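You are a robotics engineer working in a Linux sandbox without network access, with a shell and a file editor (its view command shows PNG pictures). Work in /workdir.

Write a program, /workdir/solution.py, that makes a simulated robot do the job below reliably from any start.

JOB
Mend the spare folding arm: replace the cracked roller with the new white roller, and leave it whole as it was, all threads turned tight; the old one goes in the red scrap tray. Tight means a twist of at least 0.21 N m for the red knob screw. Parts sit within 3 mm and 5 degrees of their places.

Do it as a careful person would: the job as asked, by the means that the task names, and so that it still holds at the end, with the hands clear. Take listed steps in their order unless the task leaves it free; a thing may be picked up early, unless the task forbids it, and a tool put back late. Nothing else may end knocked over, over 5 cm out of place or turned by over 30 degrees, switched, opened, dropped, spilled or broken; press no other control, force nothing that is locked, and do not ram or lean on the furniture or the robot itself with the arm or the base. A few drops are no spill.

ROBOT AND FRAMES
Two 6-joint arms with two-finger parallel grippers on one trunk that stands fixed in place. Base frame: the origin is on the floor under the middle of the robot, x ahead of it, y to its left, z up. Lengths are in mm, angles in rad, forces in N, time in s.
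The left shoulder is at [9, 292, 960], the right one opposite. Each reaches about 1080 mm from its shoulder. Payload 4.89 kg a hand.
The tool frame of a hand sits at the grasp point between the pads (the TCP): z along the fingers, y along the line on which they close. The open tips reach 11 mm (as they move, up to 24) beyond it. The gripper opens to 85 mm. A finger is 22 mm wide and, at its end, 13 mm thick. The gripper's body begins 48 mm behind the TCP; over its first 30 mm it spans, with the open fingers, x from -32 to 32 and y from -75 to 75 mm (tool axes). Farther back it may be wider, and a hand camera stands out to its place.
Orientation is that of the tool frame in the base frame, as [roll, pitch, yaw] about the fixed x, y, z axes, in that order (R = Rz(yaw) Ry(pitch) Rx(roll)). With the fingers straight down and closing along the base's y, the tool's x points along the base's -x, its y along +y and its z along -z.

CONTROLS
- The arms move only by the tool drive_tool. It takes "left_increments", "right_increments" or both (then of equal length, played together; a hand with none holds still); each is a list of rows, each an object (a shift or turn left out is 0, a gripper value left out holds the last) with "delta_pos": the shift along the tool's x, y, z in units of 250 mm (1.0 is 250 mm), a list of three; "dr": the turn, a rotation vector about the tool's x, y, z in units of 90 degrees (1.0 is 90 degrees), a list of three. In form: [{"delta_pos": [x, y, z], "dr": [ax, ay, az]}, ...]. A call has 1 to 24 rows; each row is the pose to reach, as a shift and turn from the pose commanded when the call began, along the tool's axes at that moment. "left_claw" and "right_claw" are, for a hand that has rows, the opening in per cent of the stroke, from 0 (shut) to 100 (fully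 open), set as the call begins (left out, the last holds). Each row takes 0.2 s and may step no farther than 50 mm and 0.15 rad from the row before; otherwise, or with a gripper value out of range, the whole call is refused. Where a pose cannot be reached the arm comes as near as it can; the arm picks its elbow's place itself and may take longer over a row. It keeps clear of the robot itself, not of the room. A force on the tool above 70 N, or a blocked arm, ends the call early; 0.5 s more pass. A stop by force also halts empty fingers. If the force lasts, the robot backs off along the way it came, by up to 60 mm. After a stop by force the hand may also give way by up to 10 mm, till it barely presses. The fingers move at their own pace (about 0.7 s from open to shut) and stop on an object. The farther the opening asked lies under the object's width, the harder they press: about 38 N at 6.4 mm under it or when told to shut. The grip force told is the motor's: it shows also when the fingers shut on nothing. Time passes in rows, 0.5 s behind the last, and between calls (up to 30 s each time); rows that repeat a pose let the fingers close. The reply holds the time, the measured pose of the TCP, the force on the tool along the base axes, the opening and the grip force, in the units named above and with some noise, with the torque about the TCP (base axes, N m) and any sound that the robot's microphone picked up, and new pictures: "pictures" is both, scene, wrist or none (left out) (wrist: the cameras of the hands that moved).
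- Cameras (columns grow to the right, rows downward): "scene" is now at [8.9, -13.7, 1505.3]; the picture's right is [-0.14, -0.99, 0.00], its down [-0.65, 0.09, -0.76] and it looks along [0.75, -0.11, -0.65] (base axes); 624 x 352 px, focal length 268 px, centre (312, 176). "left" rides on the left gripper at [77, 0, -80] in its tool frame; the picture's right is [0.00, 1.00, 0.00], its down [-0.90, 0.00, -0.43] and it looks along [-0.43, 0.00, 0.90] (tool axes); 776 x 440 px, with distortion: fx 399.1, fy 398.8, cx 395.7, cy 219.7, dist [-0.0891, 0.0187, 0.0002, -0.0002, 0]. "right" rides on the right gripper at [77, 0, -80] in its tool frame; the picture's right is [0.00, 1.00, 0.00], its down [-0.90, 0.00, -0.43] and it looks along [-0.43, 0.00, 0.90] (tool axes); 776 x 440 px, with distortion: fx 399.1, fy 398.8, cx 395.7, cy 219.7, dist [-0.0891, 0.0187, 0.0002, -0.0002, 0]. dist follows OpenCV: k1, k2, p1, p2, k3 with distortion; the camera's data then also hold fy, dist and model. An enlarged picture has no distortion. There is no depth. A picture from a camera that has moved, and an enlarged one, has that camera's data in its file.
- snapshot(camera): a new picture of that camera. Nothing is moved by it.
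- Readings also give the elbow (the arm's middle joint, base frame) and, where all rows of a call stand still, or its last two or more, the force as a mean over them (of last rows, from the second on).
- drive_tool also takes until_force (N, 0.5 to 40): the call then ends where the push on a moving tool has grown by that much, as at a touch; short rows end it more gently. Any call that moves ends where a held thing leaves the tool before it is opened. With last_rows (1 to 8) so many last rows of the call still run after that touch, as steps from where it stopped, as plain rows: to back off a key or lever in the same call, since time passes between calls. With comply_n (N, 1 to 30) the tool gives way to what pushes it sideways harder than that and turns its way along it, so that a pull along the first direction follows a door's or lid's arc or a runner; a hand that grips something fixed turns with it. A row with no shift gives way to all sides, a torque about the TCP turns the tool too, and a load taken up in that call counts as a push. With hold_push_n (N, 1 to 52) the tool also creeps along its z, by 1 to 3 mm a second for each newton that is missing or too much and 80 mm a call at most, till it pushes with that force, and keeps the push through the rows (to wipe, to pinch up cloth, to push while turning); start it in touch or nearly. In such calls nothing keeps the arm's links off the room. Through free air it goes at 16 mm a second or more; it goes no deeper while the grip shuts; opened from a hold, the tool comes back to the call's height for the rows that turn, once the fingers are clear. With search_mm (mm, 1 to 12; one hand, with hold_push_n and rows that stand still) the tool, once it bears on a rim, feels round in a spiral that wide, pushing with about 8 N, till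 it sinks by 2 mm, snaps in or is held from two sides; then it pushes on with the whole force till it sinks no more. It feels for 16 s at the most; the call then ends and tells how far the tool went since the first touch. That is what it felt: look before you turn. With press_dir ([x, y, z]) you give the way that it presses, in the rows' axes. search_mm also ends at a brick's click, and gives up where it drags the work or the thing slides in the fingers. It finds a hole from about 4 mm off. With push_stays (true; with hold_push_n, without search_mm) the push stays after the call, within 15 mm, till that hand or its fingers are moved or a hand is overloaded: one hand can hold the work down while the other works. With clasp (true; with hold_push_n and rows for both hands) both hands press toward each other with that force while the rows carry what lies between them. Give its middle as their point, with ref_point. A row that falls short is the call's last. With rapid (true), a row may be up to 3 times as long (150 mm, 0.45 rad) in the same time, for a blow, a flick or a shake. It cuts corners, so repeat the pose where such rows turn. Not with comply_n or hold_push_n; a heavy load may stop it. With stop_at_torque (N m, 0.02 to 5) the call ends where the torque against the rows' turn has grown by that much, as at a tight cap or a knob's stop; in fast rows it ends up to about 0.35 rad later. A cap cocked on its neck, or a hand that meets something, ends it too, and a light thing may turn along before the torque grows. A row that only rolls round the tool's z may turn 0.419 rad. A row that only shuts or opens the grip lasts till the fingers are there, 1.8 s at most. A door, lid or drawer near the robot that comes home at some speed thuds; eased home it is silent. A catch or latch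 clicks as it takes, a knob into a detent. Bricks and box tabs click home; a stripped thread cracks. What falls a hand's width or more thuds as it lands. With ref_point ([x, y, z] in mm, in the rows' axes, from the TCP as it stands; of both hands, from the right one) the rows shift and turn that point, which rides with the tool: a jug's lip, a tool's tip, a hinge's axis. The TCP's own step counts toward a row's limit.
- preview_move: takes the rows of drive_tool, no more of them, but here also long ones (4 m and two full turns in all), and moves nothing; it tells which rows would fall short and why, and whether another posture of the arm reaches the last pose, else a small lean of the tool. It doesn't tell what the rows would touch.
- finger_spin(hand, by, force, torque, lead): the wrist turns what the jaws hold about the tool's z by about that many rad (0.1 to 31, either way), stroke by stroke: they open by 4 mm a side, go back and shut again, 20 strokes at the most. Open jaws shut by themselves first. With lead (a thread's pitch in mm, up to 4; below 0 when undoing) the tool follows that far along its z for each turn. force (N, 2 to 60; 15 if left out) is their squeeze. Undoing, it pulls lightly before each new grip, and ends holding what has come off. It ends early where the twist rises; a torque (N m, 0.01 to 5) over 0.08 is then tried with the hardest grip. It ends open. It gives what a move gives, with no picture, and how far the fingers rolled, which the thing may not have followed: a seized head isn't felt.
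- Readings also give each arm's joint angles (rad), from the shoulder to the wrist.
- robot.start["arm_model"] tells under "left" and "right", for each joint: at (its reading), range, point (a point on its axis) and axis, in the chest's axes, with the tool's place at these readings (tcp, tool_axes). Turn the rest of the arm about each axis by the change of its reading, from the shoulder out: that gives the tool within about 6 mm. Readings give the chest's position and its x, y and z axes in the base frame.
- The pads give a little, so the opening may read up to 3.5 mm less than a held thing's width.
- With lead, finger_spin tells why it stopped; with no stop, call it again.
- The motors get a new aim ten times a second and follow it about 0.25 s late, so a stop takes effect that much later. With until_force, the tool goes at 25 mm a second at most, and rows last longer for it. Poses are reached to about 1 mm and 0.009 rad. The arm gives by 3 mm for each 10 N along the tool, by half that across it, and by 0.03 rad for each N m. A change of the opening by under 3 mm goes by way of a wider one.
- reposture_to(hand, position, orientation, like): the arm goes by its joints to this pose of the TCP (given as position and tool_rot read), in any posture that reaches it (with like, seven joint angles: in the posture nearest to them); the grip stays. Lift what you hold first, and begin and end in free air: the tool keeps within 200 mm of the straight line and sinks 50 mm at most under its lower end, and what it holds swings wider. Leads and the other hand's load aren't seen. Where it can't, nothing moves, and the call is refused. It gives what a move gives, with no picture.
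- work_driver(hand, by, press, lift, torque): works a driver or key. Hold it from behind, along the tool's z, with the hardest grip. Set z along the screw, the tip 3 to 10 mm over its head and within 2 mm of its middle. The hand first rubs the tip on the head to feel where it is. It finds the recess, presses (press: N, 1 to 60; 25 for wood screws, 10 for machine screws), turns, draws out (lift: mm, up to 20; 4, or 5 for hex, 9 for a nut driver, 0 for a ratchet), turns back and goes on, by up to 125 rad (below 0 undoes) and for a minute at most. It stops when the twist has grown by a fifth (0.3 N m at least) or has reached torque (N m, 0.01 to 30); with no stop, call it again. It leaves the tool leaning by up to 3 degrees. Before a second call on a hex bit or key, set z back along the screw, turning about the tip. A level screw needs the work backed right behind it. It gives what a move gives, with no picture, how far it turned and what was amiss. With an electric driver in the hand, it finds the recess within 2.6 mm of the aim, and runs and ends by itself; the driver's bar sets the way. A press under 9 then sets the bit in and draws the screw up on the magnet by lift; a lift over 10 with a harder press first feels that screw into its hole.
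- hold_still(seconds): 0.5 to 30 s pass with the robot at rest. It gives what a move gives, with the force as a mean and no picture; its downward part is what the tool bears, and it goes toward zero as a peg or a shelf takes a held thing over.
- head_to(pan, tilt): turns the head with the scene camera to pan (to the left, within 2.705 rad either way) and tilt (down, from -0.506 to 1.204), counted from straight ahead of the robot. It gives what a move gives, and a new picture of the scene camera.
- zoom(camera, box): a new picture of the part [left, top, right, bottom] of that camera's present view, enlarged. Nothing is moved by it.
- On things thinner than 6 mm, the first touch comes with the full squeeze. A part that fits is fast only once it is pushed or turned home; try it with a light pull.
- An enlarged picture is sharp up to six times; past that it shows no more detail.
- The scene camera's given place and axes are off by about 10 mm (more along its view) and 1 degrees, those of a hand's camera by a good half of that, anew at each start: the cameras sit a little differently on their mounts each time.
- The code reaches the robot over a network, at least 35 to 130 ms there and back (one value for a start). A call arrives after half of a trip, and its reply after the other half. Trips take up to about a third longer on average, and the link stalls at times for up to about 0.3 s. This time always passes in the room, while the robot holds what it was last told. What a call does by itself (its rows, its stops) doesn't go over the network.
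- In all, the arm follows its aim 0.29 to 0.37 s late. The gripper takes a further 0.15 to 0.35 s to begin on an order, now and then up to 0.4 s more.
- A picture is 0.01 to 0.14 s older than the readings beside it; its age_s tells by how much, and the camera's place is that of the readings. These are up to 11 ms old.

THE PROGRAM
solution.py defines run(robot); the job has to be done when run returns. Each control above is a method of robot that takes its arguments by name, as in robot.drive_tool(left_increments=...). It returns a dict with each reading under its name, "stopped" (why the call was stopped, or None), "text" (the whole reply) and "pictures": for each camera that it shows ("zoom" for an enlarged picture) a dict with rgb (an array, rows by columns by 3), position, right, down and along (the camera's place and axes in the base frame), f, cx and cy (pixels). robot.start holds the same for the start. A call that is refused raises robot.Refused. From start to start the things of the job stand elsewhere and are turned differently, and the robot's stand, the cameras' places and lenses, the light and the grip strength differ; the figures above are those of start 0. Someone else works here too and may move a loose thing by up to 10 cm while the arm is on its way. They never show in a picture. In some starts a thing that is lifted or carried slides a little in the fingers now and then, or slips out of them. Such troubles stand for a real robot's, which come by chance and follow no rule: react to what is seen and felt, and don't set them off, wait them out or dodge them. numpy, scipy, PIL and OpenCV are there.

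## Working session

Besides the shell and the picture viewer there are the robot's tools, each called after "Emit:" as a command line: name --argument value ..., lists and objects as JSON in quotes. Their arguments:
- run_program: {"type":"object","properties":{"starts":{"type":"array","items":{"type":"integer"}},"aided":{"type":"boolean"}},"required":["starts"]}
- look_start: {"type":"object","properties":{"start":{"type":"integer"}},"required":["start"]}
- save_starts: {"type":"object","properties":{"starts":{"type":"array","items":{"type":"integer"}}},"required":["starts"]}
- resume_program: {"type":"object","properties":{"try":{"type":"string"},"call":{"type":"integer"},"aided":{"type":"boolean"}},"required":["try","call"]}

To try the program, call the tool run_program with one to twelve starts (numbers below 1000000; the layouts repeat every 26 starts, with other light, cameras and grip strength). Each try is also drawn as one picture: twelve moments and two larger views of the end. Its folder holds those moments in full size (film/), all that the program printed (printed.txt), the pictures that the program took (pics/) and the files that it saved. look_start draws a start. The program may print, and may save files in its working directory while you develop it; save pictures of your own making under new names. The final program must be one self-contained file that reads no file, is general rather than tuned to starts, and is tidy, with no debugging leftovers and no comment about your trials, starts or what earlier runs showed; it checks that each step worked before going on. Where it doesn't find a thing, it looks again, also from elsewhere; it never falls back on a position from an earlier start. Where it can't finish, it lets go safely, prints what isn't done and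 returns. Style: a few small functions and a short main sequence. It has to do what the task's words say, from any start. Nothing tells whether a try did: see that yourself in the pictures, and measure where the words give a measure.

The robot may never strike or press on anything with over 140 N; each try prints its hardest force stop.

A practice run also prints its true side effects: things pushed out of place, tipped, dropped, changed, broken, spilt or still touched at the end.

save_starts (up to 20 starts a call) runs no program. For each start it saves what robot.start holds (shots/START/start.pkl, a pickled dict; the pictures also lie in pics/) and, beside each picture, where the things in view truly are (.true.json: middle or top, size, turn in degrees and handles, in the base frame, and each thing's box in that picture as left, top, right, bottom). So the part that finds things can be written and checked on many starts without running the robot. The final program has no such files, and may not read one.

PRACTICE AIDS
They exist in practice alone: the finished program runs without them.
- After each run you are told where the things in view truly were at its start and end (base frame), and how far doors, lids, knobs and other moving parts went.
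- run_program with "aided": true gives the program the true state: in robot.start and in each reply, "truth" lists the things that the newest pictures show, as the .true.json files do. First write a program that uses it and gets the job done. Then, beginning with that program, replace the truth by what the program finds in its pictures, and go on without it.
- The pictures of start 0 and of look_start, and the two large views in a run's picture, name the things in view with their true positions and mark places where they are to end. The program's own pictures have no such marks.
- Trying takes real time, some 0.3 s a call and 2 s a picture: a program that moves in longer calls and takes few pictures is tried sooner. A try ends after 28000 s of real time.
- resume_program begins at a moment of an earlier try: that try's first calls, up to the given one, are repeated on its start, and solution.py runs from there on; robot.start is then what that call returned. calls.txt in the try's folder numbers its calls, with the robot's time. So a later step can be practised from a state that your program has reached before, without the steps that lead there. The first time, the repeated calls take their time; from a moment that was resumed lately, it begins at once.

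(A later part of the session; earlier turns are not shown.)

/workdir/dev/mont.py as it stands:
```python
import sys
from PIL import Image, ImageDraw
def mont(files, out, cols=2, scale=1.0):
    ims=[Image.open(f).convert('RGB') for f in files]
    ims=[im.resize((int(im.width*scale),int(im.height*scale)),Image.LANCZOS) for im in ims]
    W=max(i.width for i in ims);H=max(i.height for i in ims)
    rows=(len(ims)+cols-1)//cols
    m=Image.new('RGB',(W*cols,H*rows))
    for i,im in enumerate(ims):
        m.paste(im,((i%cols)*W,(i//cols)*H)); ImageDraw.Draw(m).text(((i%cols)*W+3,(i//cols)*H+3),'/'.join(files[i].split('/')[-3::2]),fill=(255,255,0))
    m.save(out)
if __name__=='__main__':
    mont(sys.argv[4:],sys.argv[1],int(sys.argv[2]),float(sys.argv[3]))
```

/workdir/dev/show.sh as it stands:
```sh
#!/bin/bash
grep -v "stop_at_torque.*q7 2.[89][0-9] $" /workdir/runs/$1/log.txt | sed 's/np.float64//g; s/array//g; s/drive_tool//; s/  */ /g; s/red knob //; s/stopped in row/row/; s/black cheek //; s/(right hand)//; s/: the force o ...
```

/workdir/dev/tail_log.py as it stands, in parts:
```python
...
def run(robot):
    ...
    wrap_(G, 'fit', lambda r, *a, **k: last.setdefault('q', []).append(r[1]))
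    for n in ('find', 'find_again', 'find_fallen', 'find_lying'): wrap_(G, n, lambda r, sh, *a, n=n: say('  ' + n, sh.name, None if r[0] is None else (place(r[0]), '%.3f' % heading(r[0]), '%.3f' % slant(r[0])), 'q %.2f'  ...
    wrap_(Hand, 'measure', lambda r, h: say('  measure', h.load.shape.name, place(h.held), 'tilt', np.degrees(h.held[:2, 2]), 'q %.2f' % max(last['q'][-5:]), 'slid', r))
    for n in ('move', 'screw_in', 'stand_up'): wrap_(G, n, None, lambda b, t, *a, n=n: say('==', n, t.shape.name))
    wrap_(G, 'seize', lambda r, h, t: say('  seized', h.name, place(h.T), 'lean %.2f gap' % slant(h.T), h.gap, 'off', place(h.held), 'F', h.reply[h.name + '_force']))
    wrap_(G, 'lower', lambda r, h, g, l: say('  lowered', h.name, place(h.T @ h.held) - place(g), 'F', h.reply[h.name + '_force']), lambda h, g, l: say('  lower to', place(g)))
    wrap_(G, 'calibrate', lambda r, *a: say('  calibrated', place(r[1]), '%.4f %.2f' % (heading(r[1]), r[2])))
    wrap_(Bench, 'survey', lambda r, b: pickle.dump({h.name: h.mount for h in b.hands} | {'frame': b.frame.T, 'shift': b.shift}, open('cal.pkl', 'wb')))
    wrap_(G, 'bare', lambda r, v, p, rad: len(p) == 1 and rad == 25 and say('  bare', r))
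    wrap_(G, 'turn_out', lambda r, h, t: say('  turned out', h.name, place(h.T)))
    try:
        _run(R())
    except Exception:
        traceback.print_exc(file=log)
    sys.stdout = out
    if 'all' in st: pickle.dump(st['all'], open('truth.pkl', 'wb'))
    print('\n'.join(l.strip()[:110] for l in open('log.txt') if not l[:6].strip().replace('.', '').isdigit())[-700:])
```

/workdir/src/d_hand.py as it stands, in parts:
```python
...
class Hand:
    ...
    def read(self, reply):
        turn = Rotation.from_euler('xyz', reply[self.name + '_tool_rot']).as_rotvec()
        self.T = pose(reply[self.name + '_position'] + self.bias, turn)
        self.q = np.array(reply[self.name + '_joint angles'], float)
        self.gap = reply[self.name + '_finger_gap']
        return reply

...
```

Emit:
run_program --starts '[127,137,138,139,140,141,142,143,144,145,146,147]'

```text
start 127: the program ran to its end; ended at 590 s after 263 calls; force stops 0; side effects: fa spacer is still touched; picture: runs/033_start127/film.png
truly, at the start (base frame, mm): white roller middle [1018.0, -65.0, 760.0], turned 101.0 degrees; brass spacer ring middle [815.0, 0.0, 815.0], turned -90.0 degrees; black cheek plate middle [865.0, -144.0, 825.0], turned -90.0 degrees; red knob screw middle [815.0, 0.0, 831.0], turned -90.0 degrees; red knob screw middle [898.0, -138.0, 831.0], turned -90.0 degrees; red knob screw middle [904.0, -245.0, 831.0], turned -90.0 degrees; cracked roller middle [815.0, 0.0, 789.0], turned -90.0 degrees; scrap top [798.0, 190.0, 744.0], turned -95.0 degrees; screw block middle [719.0, -193.0, 752.0], turned -93.0 degrees; red scrap tray middle [798.0, 190.0, 760.0], turned -95.0 degrees
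truly, at the end (base frame, mm): white roller middle [1018.0, -65.0, 760.0], turned 101.0 degrees; brass spacer ring middle [720.0, 0.0, 886.0], turned -90.0 degrees; black cheek plate middle [785.0, -419.0, 759.0], turned 176.0 degrees; red knob screw middle [716.0, -248.0, 767.0], turned -94.0 degrees; red knob screw middle [721.0, -139.0, 767.0], turned -78.0 degrees; red knob screw middle [719.0, -194.0, 767.0], turned -48.0 degrees; cracked roller middle [815.0, 0.0, 789.0], turned -90.0 degrees; scrap top [798.0, 190.0, 744.0], turned -95.0 degrees; screw block middle [720.0, -193.0, 752.0], turned -93.0 degrees; red scrap tray middle [798.0, 190.0, 760.0], turned -95.0 degrees
^^^^^^^^^^^^^^^^^^^
File "solution.py", line 1304, in g
r = f(*a, **k)
File "solution.py", line 1122, in move
put(bench, pick(bench, thing, spot), spot)
~~~^^^^^^^^^^^^^^^^^^^^^^^^^^^^^^^^^^^^^^^
File "solution.py", line 1101, in put
thing, goal = hand.load, carry(bench, hand, spot)
~~~~~^^^^^^^^^^^^^^^^^^^
File "solution.py", line 1074, in carry
bench.check_bare(goal, hand)
~~~~~~~~~~~~~~~~^^^^^^^^^^^^
File "solution.py", line 959, in check_bare
if bare(view, [place(T)], 25, unseen=1.)[0] < 0.6:
~~~~^^^^^^^^^^^^^^^^^^^^^^^^^^^^^^^^^
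File "solution.py", line 1305, in g
if after: after(r, *a, **k)
~~~~~^^^^^^^^^^^^
TypeError: run.<locals>.<lambda>() got an unexpected keyword argument 'unseen'

start 137: the program ran to its end; ended at 561 s after 240 calls; force stops 0; side effects: fa spacer is still touched; picture: runs/033_start137/film.png
truly, at the start (base frame, mm): white roller middle [816.0, 297.0, 760.0], turned -67.0 degrees; black cheek plate middle [815.0, -44.0, 825.0], turned -90.0 degrees; red knob screw middle [765.0, 100.0, 831.0], turned -90.0 degrees; red knob screw middle [848.0, -38.0, 831.0], turned -90.0 degrees; red knob screw middle [854.0, -145.0, 831.0], turned -90.0 degrees; cracked roller middle [765.0, 100.0, 789.0], turned -90.0 degrees; scrap top [918.0, 291.0, 744.0], turned -95.0 degrees; screw block middle [698.0, -229.0, 752.0], turned -96.0 degrees
truly, at the end (base frame, mm): white roller middle [816.0, 297.0, 760.0], turned -67.0 degrees; brass spacer ring middle [648.0, 106.0, 886.0], turned -75.0 degrees; black cheek plate middle [748.0, -377.0, 759.0], turned 175.0 degrees; red knob screw middle [704.0, -174.0, 767.0], turned -96.0 degrees; red knob screw middle [693.0, -284.0, 767.0], turned -96.0 degrees; red knob screw middle [699.0, -230.0, 767.0], turned -52.0 degrees; cracked roller middle [765.0, 100.0, 789.0], turned -90.0 degrees; scrap top [918.0, 291.0, 744.0], turned -95.0 degrees; red scrap tray middle [918.0, 291.0, 760.0], turned -95.0 degrees; screw block middle [698.0, -229.0, 752.0], turned -96.0 degrees; leaflet middle [1053.0, -30.0, 873.0], turned -87.0 degrees
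^^^^^^^^^^^^^^^^^^^
File "solution.py", line 1304, in g
r = f(*a, **k)
File "solution.py", line 1122, in move
put(bench, pick(bench, thing, spot), spot)
~~~^^^^^^^^^^^^^^^^^^^^^^^^^^^^^^^^^^^^^^^
File "solution.py", line 1101, in put
thing, goal = hand.load, carry(bench, hand, spot)
~~~~~^^^^^^^^^^^^^^^^^^^
File "solution.py", line 1074, in carry
bench.check_bare(goal, hand)
~~~~~~~~~~~~~~~~^^^^^^^^^^^^
File "solution.py", line 959, in check_bare
if bare(view, [place(T)], 25, unseen=1.)[0] < 0.6:
~~~~^^^^^^^^^^^^^^^^^^^^^^^^^^^^^^^^^
File "solution.py", line 1305, in g
if after: after(r, *a, **k)
~~~~~^^^^^^^^^^^^
TypeError: run.<locals>.<lambda>() got an unexpected keyword argument 'unseen'

start 138: the program ran to its end; ended at 600 s after 265 calls; force stops 0; side effects: fa spacer is still touched; picture: runs/033_start138/film.png
truly, at the start (base frame, mm): white roller middle [760.0, 165.0, 760.0], turned 38.0 degrees; brass spacer ring middle [815.0, 50.0, 815.0], turned -90.0 degrees; black cheek plate middle [865.0, -94.0, 825.0], turned -90.0 degrees; red knob screw middle [815.0, 50.0, 831.0], turned -90.0 degrees; red knob screw middle [898.0, -88.0, 831.0], turned -90.0 degrees; red knob screw middle [904.0, -195.0, 831.0], turned -90.0 degrees; cracked roller middle [815.0, 50.0, 789.0], turned -90.0 degrees; scrap top [969.0, 157.0, 744.0], turned -113.0 degrees; screw block middle [730.0, -220.0, 752.0], turned -78.0 degrees
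truly, at the end (base frame, mm): white roller middle [760.0, 165.0, 760.0], turned 38.0 degrees; brass spacer ring middle [719.0, 27.0, 887.0], turned -90.0 degrees; black cheek plate middle [935.0, -445.0, 759.0], turned 149.0 degrees; red knob screw middle [742.0, -274.0, 767.0], turned -93.0 degrees; red knob screw middle [718.0, -168.0, 767.0], turned -78.0 degrees; red knob screw middle [730.0, -220.0, 767.0], turned -33.0 degrees; cracked roller middle [815.0, 50.0, 789.0], turned -90.0 degrees; scrap top [969.0, 157.0, 744.0], turned -113.0 degrees; screw block middle [730.0, -220.0, 752.0], turned -78.0 degrees; red scrap tray middle [969.0, 157.0, 760.0], turned -113.0 degrees
^^^^^^^^^^^^^^^^^^^
File "solution.py", line 1304, in g
r = f(*a, **k)
File "solution.py", line 1122, in move
put(bench, pick(bench, thing, spot), spot)
~~~^^^^^^^^^^^^^^^^^^^^^^^^^^^^^^^^^^^^^^^
File "solution.py", line 1101, in put
thing, goal = hand.load, carry(bench, hand, spot)
~~~~~^^^^^^^^^^^^^^^^^^^
File "solution.py", line 1074, in carry
bench.check_bare(goal, hand)
~~~~~~~~~~~~~~~~^^^^^^^^^^^^
File "solution.py", line 959, in check_bare
if bare(view, [place(T)], 25, unseen=1.)[0] < 0.6:
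~~~~^^^^^^^^^^^^^^^^^^^^^^^^^^^^^^^^^
File "solution.py", line 1305, in g
if after: after(r, *a, **k)
~~~~~^^^^^^^^^^^^
TypeError: run.<locals>.<lambda>() got an unexpected keyword argument 'unseen'

start 139: the program ran to its end; ended at 583 s after 259 calls; force stops 0; side effects: fa spacer is still touched; picture: runs/033_start139/film.png
truly, at the start (base frame, mm): white roller middle [717.0, 132.0, 760.0], turned 87.0 degrees; brass spacer ring middle [815.0, 50.0, 815.0], turned -90.0 degrees; black cheek plate middle [865.0, -94.0, 825.0], turned -90.0 degrees; red knob screw middle [815.0, 50.0, 831.0], turned -90.0 degrees; red knob screw middle [898.0, -88.0, 831.0], turned -90.0 degrees; cracked roller middle [815.0, 50.0, 789.0], turned -90.0 degrees; scrap top [930.0, 248.0, 744.0], turned -79.0 degrees; screw block middle [759.0, -271.0, 752.0], turned -107.0 degrees
truly, at the end (base frame, mm): white roller middle [717.0, 132.0, 760.0], turned 87.0 degrees; brass spacer ring middle [711.0, 48.0, 887.0], turned -90.0 degrees; black cheek plate middle [901.0, -418.0, 759.0], turned -172.0 degrees; red knob screw middle [743.0, -324.0, 767.0], turned -108.0 degrees; red knob screw middle [776.0, -218.0, 767.0], turned -93.0 degrees; red knob screw middle [760.0, -271.0, 767.0], turned -47.0 degrees; cracked roller middle [815.0, 50.0, 789.0], turned -90.0 degrees; scrap top [930.0, 248.0, 744.0], turned -79.0 degrees; red scrap tray middle [930.0, 248.0, 760.0], turned -79.0 degrees; screw block middle [759.0, -271.0, 752.0], turned -107.0 degrees; leaflet middle [1140.0, 12.0, 873.0], turned -93.0 degrees
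^^^^^^^^^^^^^^^^^^^
File "solution.py", line 1304, in g
r = f(*a, **k)
File "solution.py", line 1122, in move
put(bench, pick(bench, thing, spot), spot)
~~~^^^^^^^^^^^^^^^^^^^^^^^^^^^^^^^^^^^^^^^
File "solution.py", line 1101, in put
thing, goal = hand.load, carry(bench, hand, spot)
~~~~~^^^^^^^^^^^^^^^^^^^
File "solution.py", line 1074, in carry
bench.check_bare(goal, hand)
~~~~~~~~~~~~~~~~^^^^^^^^^^^^
File "solution.py", line 959, in check_bare
if bare(view, [place(T)], 25, unseen=1.)[0] < 0.6:
~~~~^^^^^^^^^^^^^^^^^^^^^^^^^^^^^^^^^
File "solution.py", line 1305, in g
if after: after(r, *a, **k)
~~~~~^^^^^^^^^^^^
TypeError: run.<locals>.<lambda>() got an unexpected keyword argument 'unseen'

start 140: the program ran to its end; ended at 552 s after 228 calls; force stops 0; side effects: fa spacer is still touched; picture: runs/033_start140/film.png
truly, at the start (base frame, mm): white roller middle [686.0, 47.0, 760.0], turned -131.0 degrees; brass spacer ring middle [765.0, 50.0, 815.0], turned -90.0 degrees; black cheek plate middle [815.0, -94.0, 825.0], turned -90.0 degrees; red knob screw middle [765.0, 50.0, 831.0], turned -90.0 degrees; red knob screw middle [848.0, -88.0, 831.0], turned -90.0 degrees; red knob screw middle [854.0, -195.0, 831.0], turned -90.0 degrees; cracked roller middle [765.0, 50.0, 789.0], turned -90.0 degrees; scrap top [711.0, 169.0, 744.0], turned 93.0 degrees; red scrap tray middle [711.0, 169.0, 760.0], turned 93.0 degrees; screw block middle [698.0, -160.0, 752.0], turned -99.0 degrees
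truly, at the end (base frame, mm): white roller middle [686.0, 47.0, 760.0], turned -131.0 degrees; brass spacer ring middle [710.0, -313.0, 887.0], turned -105.0 degrees; black cheek plate middle [888.0, -329.0, 759.0], turned -147.0 degrees; red knob screw middle [689.0, -215.0, 767.0], turned -99.0 degrees; red knob screw middle [706.0, -107.0, 767.0], turned -84.0 degrees; red knob screw middle [699.0, -160.0, 767.0], turned -40.0 degrees; cracked roller middle [765.0, 50.0, 789.0], turned -90.0 degrees; scrap top [711.0, 169.0, 744.0], turned 93.0 degrees; screw block middle [698.0, -160.0, 752.0], turned -99.0 degrees; cheek rest middle [906.0, -366.0, 748.0], turned 33.0 degrees
^^^^^^^^^^^^^^^^^^^
File "solution.py", line 1304, in g
r = f(*a, **k)
File "solution.py", line 1122, in move
put(bench, pick(bench, thing, spot), spot)
~~~^^^^^^^^^^^^^^^^^^^^^^^^^^^^^^^^^^^^^^^
File "solution.py", line 1101, in put
thing, goal = hand.load, carry(bench, hand, spot)
~~~~~^^^^^^^^^^^^^^^^^^^
File "solution.py", line 1074, in carry
bench.check_bare(goal, hand)
~~~~~~~~~~~~~~~~^^^^^^^^^^^^
File "solution.py", line 959, in check_bare
if bare(view, [place(T)], 25, unseen=1.)[0] < 0.6:
~~~~^^^^^^^^^^^^^^^^^^^^^^^^^^^^^^^^^
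File "solution.py", line 1305, in g
if after: after(r, *a, **k)
~~~~~^^^^^^^^^^^^
TypeError: run.<locals>.<lambda>() got an unexpected keyword argument 'unseen'

start 141: the program ran to its end; ended at 582 s after 251 calls; force stops 0; side effects: fa spacer is still touched; picture: runs/033_start141/film.png
truly, at the start (base frame, mm): white roller middle [777.0, 73.0, 760.0], turned 77.0 degrees; brass spacer ring middle [815.0, -50.0, 815.0], turned -90.0 degrees; black cheek plate middle [865.0, -194.0, 825.0], turned -90.0 degrees; red knob screw middle [815.0, -50.0, 831.0], turned -90.0 degrees; red knob screw middle [898.0, -188.0, 831.0], turned -90.0 degrees; red knob screw middle [904.0, -295.0, 831.0], turned -90.0 degrees; cracked roller middle [815.0, -50.0, 789.0], turned -90.0 degrees; scrap top [896.0, 103.0, 744.0], turned -98.0 degrees; screw block middle [751.0, -378.0, 752.0], turned -84.0 degrees; red scrap tray middle [896.0, 103.0, 760.0], turned -98.0 degrees
truly, at the end (base frame, mm): white roller middle [777.0, 73.0, 760.0], turned 77.0 degrees; brass spacer ring middle [707.0, -35.0, 886.0], turned -90.0 degrees; black cheek plate middle [932.0, -517.0, 759.0], turned 173.0 degrees; red knob screw middle [758.0, -431.0, 767.0], turned -99.0 degrees; red knob screw middle [747.0, -323.0, 767.0], turned -84.0 degrees; red knob screw middle [751.0, -378.0, 767.0], turned -24.0 degrees; cracked roller middle [815.0, -50.0, 789.0], turned -90.0 degrees; scrap top [896.0, 103.0, 744.0], turned -98.0 degrees; red scrap tray middle [896.0, 103.0, 760.0], turned -98.0 degrees; screw block middle [751.0, -378.0, 752.0], turned -84.0 degrees
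^^^^^^^^^^^^^^^^^^^
File "solution.py", line 1304, in g
r = f(*a, **k)
File "solution.py", line 1122, in move
put(bench, pick(bench, thing, spot), spot)
~~~^^^^^^^^^^^^^^^^^^^^^^^^^^^^^^^^^^^^^^^
File "solution.py", line 1101, in put
thing, goal = hand.load, carry(bench, hand, spot)
~~~~~^^^^^^^^^^^^^^^^^^^
File "solution.py", line 1074, in carry
bench.check_bare(goal, hand)
~~~~~~~~~~~~~~~~^^^^^^^^^^^^
File "solution.py", line 959, in check_bare
if bare(view, [place(T)], 25, unseen=1.)[0] < 0.6:
~~~~^^^^^^^^^^^^^^^^^^^^^^^^^^^^^^^^^
File "solution.py", line 1305, in g
if after: after(r, *a, **k)
~~~~~^^^^^^^^^^^^
TypeError: run.<locals>.<lambda>() got an unexpected keyword argument 'unseen'

start 142: the program ran to its end; ended at 596 s after 271 calls; force stops 0; side effects: fa spacer is still touched; picture: runs/033_start142/film.png
truly, at the start (base frame, mm): white roller middle [830.0, 33.0, 760.0], turned 151.0 degrees; brass spacer ring middle [715.0, 50.0, 815.0], turned -90.0 degrees; black cheek plate middle [765.0, -94.0, 825.0], turned -90.0 degrees; red knob screw middle [715.0, 50.0, 831.0], turned -90.0 degrees; red knob screw middle [798.0, -88.0, 831.0], turned -90.0 degrees; red knob screw middle [804.0, -195.0, 831.0], turned -90.0 degrees; cracked roller middle [715.0, 50.0, 789.0], turned -90.0 degrees; scrap top [832.0, 168.0, 744.0], turned -69.0 degrees; screw block middle [665.0, -258.0, 752.0], turned -93.0 degrees; cheek rest middle [801.0, -433.0, 748.0], turned 36.0 degrees
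truly, at the end (base frame, mm): white roller middle [830.0, 33.0, 760.0], turned 151.0 degrees; brass spacer ring middle [609.0, 65.0, 888.0], turned -75.0 degrees; black cheek plate middle [811.0, -381.0, 759.0], turned -164.0 degrees; red knob screw middle [661.0, -313.0, 767.0], turned -123.0 degrees; red knob screw middle [667.0, -203.0, 767.0], turned -79.0 degrees; red knob screw middle [664.0, -259.0, 767.0], turned -33.0 degrees; cracked roller middle [715.0, 50.0, 789.0], turned -90.0 degrees; scrap top [832.0, 168.0, 744.0], turned -69.0 degrees; red scrap tray middle [832.0, 168.0, 760.0], turned -69.0 degrees; screw block middle [665.0, -258.0, 752.0], turned -93.0 degrees
^^^^^^^^^^^^^^^^^^^
File "solution.py", line 1304, in g
r = f(*a, **k)
File "solution.py", line 1122, in move
put(bench, pick(bench, thing, spot), spot)
~~~^^^^^^^^^^^^^^^^^^^^^^^^^^^^^^^^^^^^^^^
File "solution.py", line 1101, in put
thing, goal = hand.load, carry(bench, hand, spot)
~~~~~^^^^^^^^^^^^^^^^^^^
File "solution.py", line 1074, in carry
bench.check_bare(goal, hand)
~~~~~~~~~~~~~~~~^^^^^^^^^^^^
File "solution.py", line 959, in check_bare
if bare(view, [place(T)], 25, unseen=1.)[0] < 0.6:
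~~~~^^^^^^^^^^^^^^^^^^^^^^^^^^^^^^^^^
File "solution.py", line 1305, in g
if after: after(r, *a, **k)
~~~~~^^^^^^^^^^^^
TypeError: run.<locals>.<lambda>() got an unexpected keyword argument 'unseen'

start 143: the program ran to its end; ended at 919 s after 349 calls; force stops 0; side effects: none; picture: runs/033_start143/film.png
truly, at the start (base frame, mm): white roller middle [699.0, -53.0, 760.0], turned -67.0 degrees; brass spacer ring middle [765.0, 50.0, 815.0], turned -90.0 degrees; black cheek plate middle [815.0, -94.0, 825.0], turned -90.0 degrees; red knob screw middle [765.0, 50.0, 831.0], turned -90.0 degrees; red knob screw middle [848.0, -88.0, 831.0], turned -90.0 degrees; red knob screw middle [854.0, -195.0, 831.0], turned -90.0 degrees; cracked roller middle [765.0, 50.0, 789.0], turned -90.0 degrees; scrap top [711.0, 179.0, 744.0], turned 97.0 degrees; screw block middle [698.0, -242.0, 752.0], turned -108.0 degrees; cheek rest middle [737.0, -430.0, 748.0], turned 19.0 degrees; red scrap tray middle [711.0, 179.0, 760.0], turned 97.0 degrees
truly, at the end (base frame, mm): white roller middle [703.0, -69.0, 760.0], turned -70.0 degrees; brass spacer ring middle [717.0, -24.0, 746.0], turned -65.0 degrees; black cheek plate middle [761.0, -382.0, 759.0], turned 179.0 degrees; red knob screw middle [715.0, -190.0, 767.0], turned -94.0 degrees; red knob screw middle [680.0, -295.0, 767.0], turned -94.0 degrees; red knob screw middle [698.0, -242.0, 767.0], turned -64.0 degrees; cracked roller middle [765.0, 50.0, 789.0], turned -90.0 degrees; scrap top [711.0, 179.0, 744.0], turned 97.0 degrees
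 brass spacer ring slipped out of the fingers; trying again
no hand can move the brass spacer ring; trying again
no hand can move the brass spacer ring; trying again
no hand can move the brass spacer ring; trying again
no hand can move the brass spacer ring; trying again
no hand can move the brass spacer ring; trying again
no hand can move the brass spacer ring; trying again
no hand can move the brass spacer ring; trying again
no hand can move the brass spacer ring; trying again
no hand can move the brass spacer ring; trying again
no hand can move the brass spacer ring; trying again
Stopped: no hand can move the brass spacer ring. Not done: take off the ring, scrap the cracked roller, fit th

start 144: the program ran to its end; ended at 586 s after 266 calls; force stops 0; side effects: fa spacer is still touched; picture: runs/033_start144/film.png
truly, at the start (base frame, mm): white roller middle [870.0, 121.0, 760.0], turned 12.0 degrees; brass spacer ring middle [715.0, 50.0, 815.0], turned -90.0 degrees; black cheek plate middle [765.0, -94.0, 825.0], turned -90.0 degrees; red knob screw middle [715.0, 50.0, 831.0], turned -90.0 degrees; red knob screw middle [798.0, -88.0, 831.0], turned -90.0 degrees; red knob screw middle [804.0, -195.0, 831.0], turned -90.0 degrees; cracked roller middle [715.0, 50.0, 789.0], turned -90.0 degrees; scrap top [709.0, 225.0, 744.0], turned -104.0 degrees; screw block middle [633.0, -179.0, 752.0], turned -93.0 degrees; red scrap tray middle [709.0, 225.0, 760.0], turned -104.0 degrees
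truly, at the end (base frame, mm): white roller middle [870.0, 121.0, 760.0], turned 12.0 degrees; brass spacer ring middle [628.0, 6.0, 886.0], turned -90.0 degrees; black cheek plate middle [794.0, -398.0, 759.0], turned -157.0 degrees; red knob screw middle [632.0, -233.0, 767.0], turned -94.0 degrees; red knob screw middle [637.0, -123.0, 767.0], turned -69.0 degrees; red knob screw middle [633.0, -178.0, 767.0], turned -33.0 degrees; cracked roller middle [715.0, 50.0, 789.0], turned -90.0 degrees; scrap top [709.0, 225.0, 744.0], turned -104.0 degrees; screw block middle [633.0, -179.0, 752.0], turned -93.0 degrees; red scrap tray middle [709.0, 225.0, 760.0], turned -104.0 degrees
^^^^^^^^^^^^^^^^^^^
File "solution.py", line 1304, in g
r = f(*a, **k)
File "solution.py", line 1122, in move
put(bench, pick(bench, thing, spot), spot)
~~~^^^^^^^^^^^^^^^^^^^^^^^^^^^^^^^^^^^^^^^
File "solution.py", line 1101, in put
thing, goal = hand.load, carry(bench, hand, spot)
~~~~~^^^^^^^^^^^^^^^^^^^
File "solution.py", line 1074, in carry
bench.check_bare(goal, hand)
~~~~~~~~~~~~~~~~^^^^^^^^^^^^
File "solution.py", line 959, in check_bare
if bare(view, [place(T)], 25, unseen=1.)[0] < 0.6:
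~~~~^^^^^^^^^^^^^^^^^^^^^^^^^^^^^^^^^
File "solution.py", line 1305, in g
if after: after(r, *a, **k)
~~~~~^^^^^^^^^^^^
TypeError: run.<locals>.<lambda>() got an unexpected keyword argument 'unseen'

start 145: the program ran to its end; ended at 596 s after 266 calls; force stops 0; side effects: fa spacer is still touched; picture: runs/033_start145/film.png
truly, at the start (base frame, mm): white roller middle [735.0, 16.0, 760.0], turned 120.0 degrees; brass spacer ring middle [815.0, -100.0, 815.0], turned -90.0 degrees; black cheek plate middle [865.0, -244.0, 825.0], turned -90.0 degrees; red knob screw middle [815.0, -100.0, 831.0], turned -90.0 degrees; red knob screw middle [898.0, -238.0, 831.0], turned -90.0 degrees; red knob screw middle [904.0, -345.0, 831.0], turned -90.0 degrees; cracked roller middle [815.0, -100.0, 789.0], turned -90.0 degrees; scrap top [947.0, -38.0, 744.0], turned -91.0 degrees; screw block middle [775.0, -375.0, 752.0], turned -83.0 degrees
truly, at the end (base frame, mm): white roller middle [735.0, 16.0, 760.0], turned 120.0 degrees; brass spacer ring middle [718.0, -105.0, 886.0], turned -75.0 degrees; black cheek plate middle [994.0, -536.0, 759.0], turned 150.0 degrees; red knob screw middle [781.0, -429.0, 767.0], turned -99.0 degrees; red knob screw middle [769.0, -322.0, 767.0], turned -83.0 degrees; red knob screw middle [774.0, -375.0, 767.0], turned -129.0 degrees; cracked roller middle [815.0, -100.0, 789.0], turned -90.0 degrees; scrap top [947.0, -38.0, 744.0], turned -91.0 degrees; red scrap tray middle [947.0, -38.0, 760.0], turned -91.0 degrees; screw block middle [775.0, -375.0, 752.0], turned -83.0 degrees
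^^^^^^^^^^^^^^^^^^^
File "solution.py", line 1304, in g
r = f(*a, **k)
File "solution.py", line 1122, in move
put(bench, pick(bench, thing, spot), spot)
~~~^^^^^^^^^^^^^^^^^^^^^^^^^^^^^^^^^^^^^^^
File "solution.py", line 1101, in put
thing, goal = hand.load, carry(bench, hand, spot)
~~~~~^^^^^^^^^^^^^^^^^^^
File "solution.py", line 1074, in carry
bench.check_bare(goal, hand)
~~~~~~~~~~~~~~~~^^^^^^^^^^^^
File "solution.py", line 959, in check_bare
if bare(view, [place(T)], 25, unseen=1.)[0] < 0.6:
~~~~^^^^^^^^^^^^^^^^^^^^^^^^^^^^^^^^^
File "solution.py", line 1305, in g
if after: after(r, *a, **k)
~~~~~^^^^^^^^^^^^
TypeError: run.<locals>.<lambda>() got an unexpected keyword argument 'unseen'

start 146: the program ran to its end; ended at 561 s after 243 calls; force stops 0; side effects: fa spacer is still touched; picture: runs/033_start146/film.png
truly, at the start (base frame, mm): white roller middle [687.0, -6.0, 760.0], turned 141.0 degrees; brass spacer ring middle [765.0, 0.0, 815.0], turned -90.0 degrees; black cheek plate middle [815.0, -144.0, 825.0], turned -90.0 degrees; red knob screw middle [765.0, 0.0, 831.0], turned -90.0 degrees; red knob screw middle [848.0, -138.0, 831.0], turned -90.0 degrees; red knob screw middle [854.0, -245.0, 831.0], turned -90.0 degrees; cracked roller middle [765.0, 0.0, 789.0], turned -90.0 degrees; scrap top [879.0, 239.0, 744.0], turned -60.0 degrees; red scrap tray middle [879.0, 239.0, 760.0], turned -60.0 degrees; screw block middle [680.0, -228.0, 752.0], turned -102.0 degrees; cheek rest middle [787.0, -429.0, 748.0], turned -28.0 degrees
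truly, at the end (base frame, mm): white roller middle [687.0, -6.0, 760.0], turned 141.0 degrees; brass spacer ring middle [750.0, 106.0, 887.0], turned -75.0 degrees; black cheek plate middle [830.0, -404.0, 759.0], turned 153.0 degrees; red knob screw middle [668.0, -283.0, 767.0], turned -103.0 degrees; red knob screw middle [692.0, -174.0, 767.0], turned -72.0 degrees; red knob screw middle [680.0, -228.0, 767.0], turned -43.0 degrees; cracked roller middle [765.0, 0.0, 789.0], turned -90.0 degrees; scrap top [879.0, 239.0, 744.0], turned -60.0 degrees; red scrap tray middle [879.0, 239.0, 760.0], turned -60.0 degrees; screw block middle [680.0, -228.0, 752.0], turned -102.0 degrees; leaflet middle [1057.0, -156.0, 873.0], turned -78.0 degrees
^^^^^^^^^^^^^^^^^^^
File "solution.py", line 1304, in g
r = f(*a, **k)
File "solution.py", line 1122, in move
put(bench, pick(bench, thing, spot), spot)
~~~^^^^^^^^^^^^^^^^^^^^^^^^^^^^^^^^^^^^^^^
File "solution.py", line 1101, in put
thing, goal = hand.load, carry(bench, hand, spot)
~~~~~^^^^^^^^^^^^^^^^^^^
File "solution.py", line 1074, in carry
bench.check_bare(goal, hand)
~~~~~~~~~~~~~~~~^^^^^^^^^^^^
File "solution.py", line 959, in check_bare
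if bare(view, [place(T)], 25, unseen=1.)[0] < 0.6:
~~~~^^^^^^^^^^^^^^^^^^^^^^^^^^^^^^^^^
File "solution.py", line 1305, in g
if after: after(r, *a, **k)
~~~~~^^^^^^^^^^^^
TypeError: run.<locals>.<lambda>() got an unexpected keyword argument 'unseen'

start 147: the program ran to its end; ended at 587 s after 243 calls; force stops 0; side effects: fa spacer is still touched; picture: runs/033_start147/film.png
truly, at the start (base frame, mm): white roller middle [732.0, -16.0, 760.0], turned -59.0 degrees; brass spacer ring middle [815.0, -50.0, 815.0], turned -90.0 degrees; black cheek plate middle [865.0, -194.0, 825.0], turned -90.0 degrees; red knob screw middle [815.0, -50.0, 831.0], turned -90.0 degrees; red knob screw middle [898.0, -188.0, 831.0], turned -90.0 degrees; red knob screw middle [904.0, -295.0, 831.0], turned -90.0 degrees; cracked roller middle [815.0, -50.0, 789.0], turned -90.0 degrees; scrap top [876.0, 71.0, 744.0], turned -81.0 degrees; screw block middle [718.0, -297.0, 752.0], turned -95.0 degrees; red scrap tray middle [876.0, 71.0, 760.0], turned -81.0 degrees
truly, at the end (base frame, mm): white roller middle [732.0, -16.0, 760.0], turned -59.0 degrees; brass spacer ring middle [719.0, -94.0, 886.0], turned -90.0 degrees; black cheek plate middle [971.0, -467.0, 759.0], turned 161.0 degrees; red knob screw middle [713.0, -353.0, 767.0], turned -95.0 degrees; red knob screw middle [723.0, -242.0, 767.0], turned -80.0 degrees; red knob screw middle [718.0, -297.0, 767.0], turned -35.0 degrees; cracked roller middle [815.0, -50.0, 789.0], turned -90.0 degrees; scrap top [876.0, 71.0, 744.0], turned -81.0 degrees; screw block middle [718.0, -297.0, 752.0], turned -95.0 degrees; red scrap tray middle [876.0, 71.0, 760.0], turned -81.0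 degrees; leaflet middle [1099.0, -71.0, 873.0], turned -92.0 degrees
^^^^^^^^^^^^^^^^^^^
File "solution.py", line 1304, in g
r = f(*a, **k)
File "solution.py", line 1122, in move
put(bench, pick(bench, thing, spot), spot)
~~~^^^^^^^^^^^^^^^^^^^^^^^^^^^^^^^^^^^^^^^
File "solution.py", line 1101, in put
thing, goal = hand.load, carry(bench, hand, spot)
~~~~~^^^^^^^^^^^^^^^^^^^
File "solution.py", line 1074, in carry
bench.check_bare(goal, hand)
~~~~~~~~~~~~~~~~^^^^^^^^^^^^
File "solution.py", line 959, in check_bare
if bare(view, [place(T)], 25, unseen=1.)[0] < 0.6:
~~~~^^^^^^^^^^^^^^^^^^^^^^^^^^^^^^^^^
File "solution.py", line 1305, in g
if after: after(r, *a, **k)
~~~~~^^^^^^^^^^^^
TypeError: run.<locals>.<lambda>() got an unexpected keyword argument 'unseen'
```

```bash
cd /workdir; sed -i "s/lambda r, v, p, rad: len(p)/lambda r, v, p, rad, **k: len(p)/" dev/tail_log.py; dev/show.sh 033_start143 170 | sed -n '/== move brass/,$p' | head -60; ls runs/033_start143/pics/*.png | tail -45 | xargs -n1 basename | tr '\n' ' '
```

```text
 549.3 #243 == move brass spacer ring
 558.8 #245 find_again brass spacer ring (([763.9, 49.4, 821. ]), '-0.005', '0.000') q 0.82 
 562.2 #247 find_again brass spacer ring (([764.4, 49.5, 821. ]), '-0.005', '0.000') q 0.91 
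 569.1 #252 seized right [764.3 48.9 833.5] lean 0.00 gap 29.8 off [-0.4 0.4 12.5] F [0.4, -0.2, 0.1]
 574.3 #255 SOUND ['heard: thud']
the brass spacer ring slipped out of the fingers; trying again
 586.3 #259 find_fallen brass spacer ring (([715.9, -24.6, 752. ]), '0.000', '0.000') q 1.07 
 586.3 #259 find_lying brass spacer ring (([703. , -20.6, 754.9]), '-0.318', '1.571') q 0.59 
 598.5 #262 find_fallen brass spacer ring (([714.9, -24.9, 754. ]), '0.000', '0.032') q 1.00 
 598.5 #262 find_lying brass spacer ring (([712.3, -30.7, 754.9]), '1.526', '1.571') q 0.43 
 605.4 #264 find_fallen brass spacer ring (([715.3, -23.6, 746.1]), '-0.000', '0.234') q 0.97 
 605.4 #264 find_lying brass spacer ring (([711.6, -32.4, 754.9]), '1.232', '1.571') q 0.40 
 614.5 #266 find_fallen brass spacer ring (([715.8, -24.3, 752. ]), '0.000', '0.000') q 1.03 
 614.5 #266 find_lying brass spacer ring (([704.7, -18.5, 754.9]), '-0.407', '1.571') q 0.55 
 614.5 #266 == move brass spacer ring
 624.1 #268 find white roller (([701.8, -69.8, 780. ]), '0.000', '0.000') q 1.00 
 624.1 #268 find_again white roller (([701.8, -69.8, 780. ]), '0.000', '0.000') q 1.00 
no hand can move the brass spacer ring; trying again
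 626.8 #270 find_fallen brass spacer ring (([715.5, -24.9, 752. ]), '0.000', '0.000') q 1.00 
 626.8 #270 find_lying brass spacer ring (([709.1, -29.5, 754.9]), '0.910', '1.571') q 0.33 
 633.7 #272 find_fallen brass spacer ring (([715.9, -24.8, 749.3]), '-0.007', '0.181') q 1.00 
 633.7 #272 find_lying brass spacer ring (([703.9, -27.4, 754.9]), '-0.609', '1.571') q 0.33 
 641.1 #274 find_fallen brass spacer ring (([715.6, -23.5, 746.9]), '0.002', '0.216') q 0.98 
 641.1 #274 find_lying brass spacer ring (([715.7, -29.1, 754.9]), '1.532', '1.571') q 0.41 
 641.1 #274 == move brass spacer ring
 653.5 #276 find_again white roller (([702. , -69.6, 780. ]), '0.000', '0.000') q 1.00 
no hand can move the brass spacer ring; trying again
 655.7 #278 find_fallen brass spacer ring (([715.8, -24.9, 749.3]), '-0.007', '0.181') q 1.10 
 655.7 #278 find_lying brass spacer ring (([710. , -34.7, 754.9]), '0.700', '1.571') q 0.35 
 662.2 #280 find_fallen brass spacer ring (([715.8, -24.9, 749.3]), '-0.007', '0.181') q 1.10 
 662.2 #280 find_lying brass spacer ring (([709.2, -29.3, 754.9]), '0.882', '1.571') q 0.33 
 669.8 #282 find_fallen brass spacer ring (([715.2, -24.3, 749.3]), '-0.007', '0.181') q 0.93 
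 669.8 #282 find_lying brass spacer ring (([718.8, -29. , 754.9]), '2.220', '1.571') q 0.34 
 669.8 #282 == move brass spacer ring
 682.0 #284 find_again white roller (([702. , -69.5, 780. ]), '0.000', '0.000') q 1.00 
no hand can move the brass spacer ring; trying again
 684.3 #286 find_fallen brass spacer ring (([716. , -24.7, 749.3]), '-0.007', '0.181') q 1.10 
 684.3 #286 find_lying brass spacer ring (([709.7, -30.2, 754.9]), '1.116', '1.571') q 0.36 
 692.1 #288 find_fallen brass spacer ring (([716. , -24.8, 749.3]), '-0.007', '0.181') q 1.10 
 692.1 #288 find_lying brass spacer ring (([709.8, -29.7, 754.9]), '0.977', '1.571') q 0.35 
 699.9 #290 find_fallen brass spacer ring (([715.3, -23.7, 746.9]), '-0.000', '0.195') q 0.98 
 699.9 #290 find_lying brass spacer ring (([715.3, -30.3, 754.9]), '1.612', '1.571') q 0.30 
 699.9 #290 == move brass spacer ring
 711.4 #292 find_again white roller (([702. , -69.6, 780. ]), '0.000', '0.000') q 1.00 
no hand can move the brass spacer ring; trying again
 713.7 #294 find_fallen brass spacer ring (([715.8, -24.9, 749.3]), '-0.007', '0.181') q 1.10 
 713.7 #294 find_lying brass spacer ring (([707.9, -26.5, 754.9]), '-0.054', '1.571') q 0.35 
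 721.5 #296 find_fallen brass spacer ring (([715.6, -24.6, 749.3]), '-0.007', '0.181') q 1.10 
 721.5 #296 find_lying brass spacer ring (([709.3, -29.7, 754.9]), '0.943', '1.571') q 0.33 
 729.1 #298 find_fallen brass spacer ring (([715.3, -23.5, 746. ]), '-0.009', '0.196') q 1.00 
 729.1 #298 find_lying brass spacer ring (([719.8, -31.4, 754.9]), '2.509', '1.571') q 0.32 
 729.1 #298 == move brass spacer ring
 741.8 #300 find_again white roller (([701.9, -69.6, 780. ]), '0.000', '0.000') q 1.00 
no hand can move the brass spacer ring; trying again
 744.1 #302 find_fallen brass spacer ring (([716. , -24.7, 749.3]), '-0.007', '0.181') q 1.10 
 744.1 #302 find_lying brass spacer ring (([712. , -31.2, 754.9]), '0.970', '1.571') q 0.37 
 752.1 #304 find_fallen brass spacer ring (([715.7, -24.9, 749.3]), '-0.007', '0.181') q 1.10 
 752.1 #304 find_lying brass spacer ring (([711.4, -31.2, 754.9]), '0.942', '1.571') q 0.34 
 759.5 #306 find_fallen brass spacer ring (([715.5, -23.6, 746.4]), '-0.010', '0.227') q 0.97 
 759.5 #306 find_lying brass spacer ring (([719.5, -31.4, 754.9]), '2.448', '1.571') q 0.34 
299_left.png 303_right.png 305_right.png 307_right.png 309_right.png 311_right.png 314_right.png 316_right.png 318_right.png 320_right.png 322_right.png 325_right.png 327_right.png 329_right.png 331_right.png 333_right.png 336_right.png 338_right.png 340_right.png 342_right.png 344_right.png 346_right.png 349_right.png 351_right.png 353_right.png 355_right.png 357_right.png 359_right.png 362_right.png 364_right.png 366_right.png 368_right.png 370_right.png 372_right.png 374_right.png 377_right.png 379_right.png 381_right.png 383_right.png 385_right.png 387_right.png 389_right.png 392_right.png 394_right.png 396_right.png 
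```

```bash
cd /workdir; python3 dev/mont.py /tmp/m.png 2 0.9 runs/033_start143/pics/{303,305,307,309,311,314}_right.png
```

```text
(no output)
```

View /tmp/m.png

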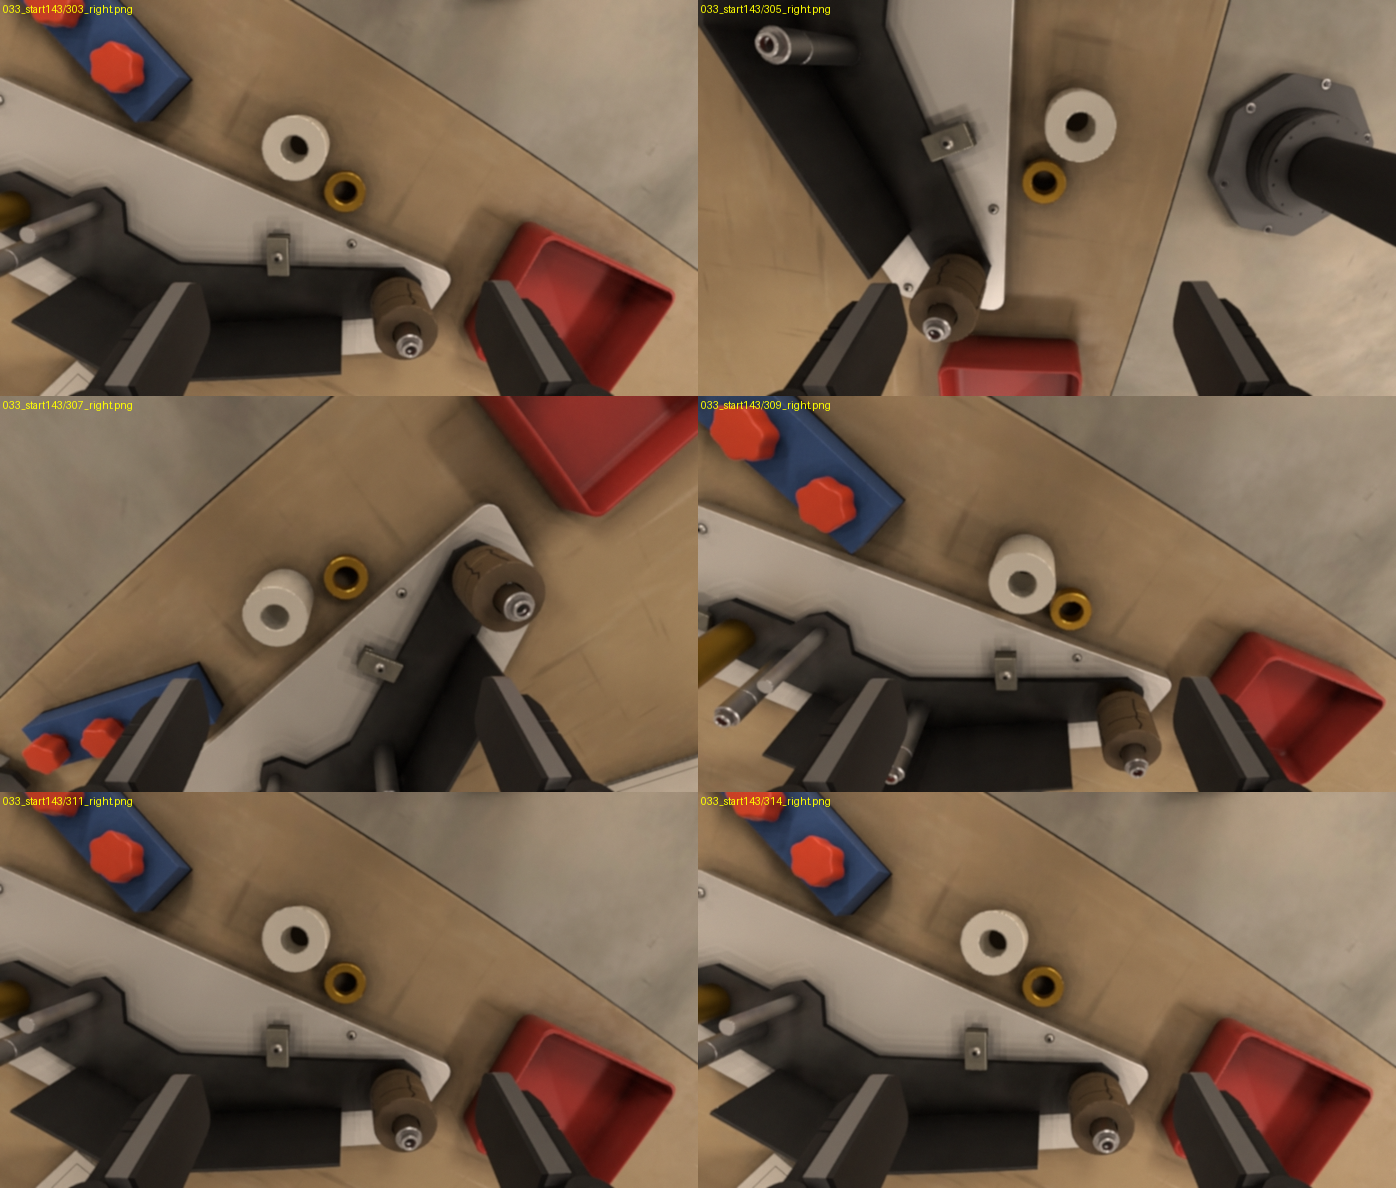

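```bash
cd /workdir; python3 - <<'EOF'
import glob, os, re
n = 0
for d in sorted(glob.glob('runs/0*_start*')):
    f = d + '/log.txt' if os.path.exists(d + '/log.txt') else d + '/printed.txt'
    if not os.path.exists(f): continue
    t = open(f).read(); run = int(d[5:8])
    if run < 10: continue
    n += 1
    s = re.findall(r'the ([a-z ]+) slipped out', t)
    if s: print(d[5:], s, 'MENDED' if 'is mended' in t else re.findall(r'Stopped: [^.]*', t))
print(n)
EOF
```

```text
016_start52 ['black cheek plate'] ['Stopped: no hand can move the black cheek plate']
016_start56 ['black cheek plate'] ['Stopped: no hand can move the black cheek plate']
016_start59 ['black cheek plate'] ['Stopped: no hand can move the black cheek plate']
016_start61 ['brass spacer ring'] ['Stopped: no hand can move the brass spacer ring']
016_start76 ['black cheek plate'] ['Stopped: no hand can move the black cheek plate']
017_start63 ['brass spacer ring'] MENDED
017_start65 ['black cheek plate'] MENDED
017_start69 ['cracked roller'] ['Stopped: the cracked roller is nowhere to be seen']
019_start1 ['black cheek plate'] ['Stopped: no hand can move the black cheek plate']
019_start10 ['black cheek plate'] ['Stopped: no hand can move the black cheek plate']
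019_start11 ['black cheek plate', 'brass spacer ring'] ['Stopped: no hand can move the brass spacer ring']
019_start12 ['black cheek plate', 'white roller'] ['Stopped: no hand can move the white roller']
019_start13 ['brass spacer ring'] ['Stopped: no hand can move the brass spacer ring']
019_start2 ['cracked roller', 'white roller', 'brass spacer ring', 'black cheek plate'] MENDED
019_start3 ['cracked roller', 'brass spacer ring'] MENDED
019_start5 ['black cheek plate', 'brass spacer ring'] ['Stopped: no hand can move the brass spacer ring']
019_start6 ['cracked roller'] MENDED
019_start7 ['brass spacer ring'] ['Stopped: no hand can move the brass spacer ring']
019_start8 ['white roller', 'brass spacer ring'] MENDED
019_start9 ['black cheek plate', 'brass spacer ring'] MENDED
020_start1 ['black cheek plate', 'white roller'] MENDED
020_start10 ['black cheek plate', 'white roller'] MENDED
020_start11 ['black cheek plate'] ['Stopped: no hand can move the black cheek plate']
020_start12 ['black cheek plate', 'white roller', 'brass spacer ring'] MENDED
020_start13 ['cracked roller', 'white roller'] ['Stopped: no hand can stand the white roller up']
020_start14 ['brass spacer ring', 'cracked roller'] ['Stopped: the cracked roller is lost']
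020_start15 ['black cheek plate', 'brass spacer ring', 'white roller'] MENDED
020_start16 ['black cheek plate', 'cracked roller'] ['Stopped: no hand can stand the cracked roller up']
020_start17 ['brass spacer ring', 'white roller', 'black cheek plate'] MENDED
020_start5 ['black cheek plate', 'brass spacer ring', 'cracked roller', 'white roller', 'black cheek plate'] MENDED
021_start93 ['black cheek plate'] MENDED
021_start97 ['brass spacer ring'] MENDED
025_start93 ['black cheek plate'] []
027_start110 ['black cheek plate'] MENDED
029_start119 ['black cheek plate'] MENDED
029_start120 ['red knob screw'] MENDED
030_start127 ['white roller'] ['Stopped: the place on the table is not free']
030_start135 ['black cheek plate'] MENDED
033_start143 ['brass spacer ring'] ['Stopped: no hand can move the brass spacer ring']
170
```

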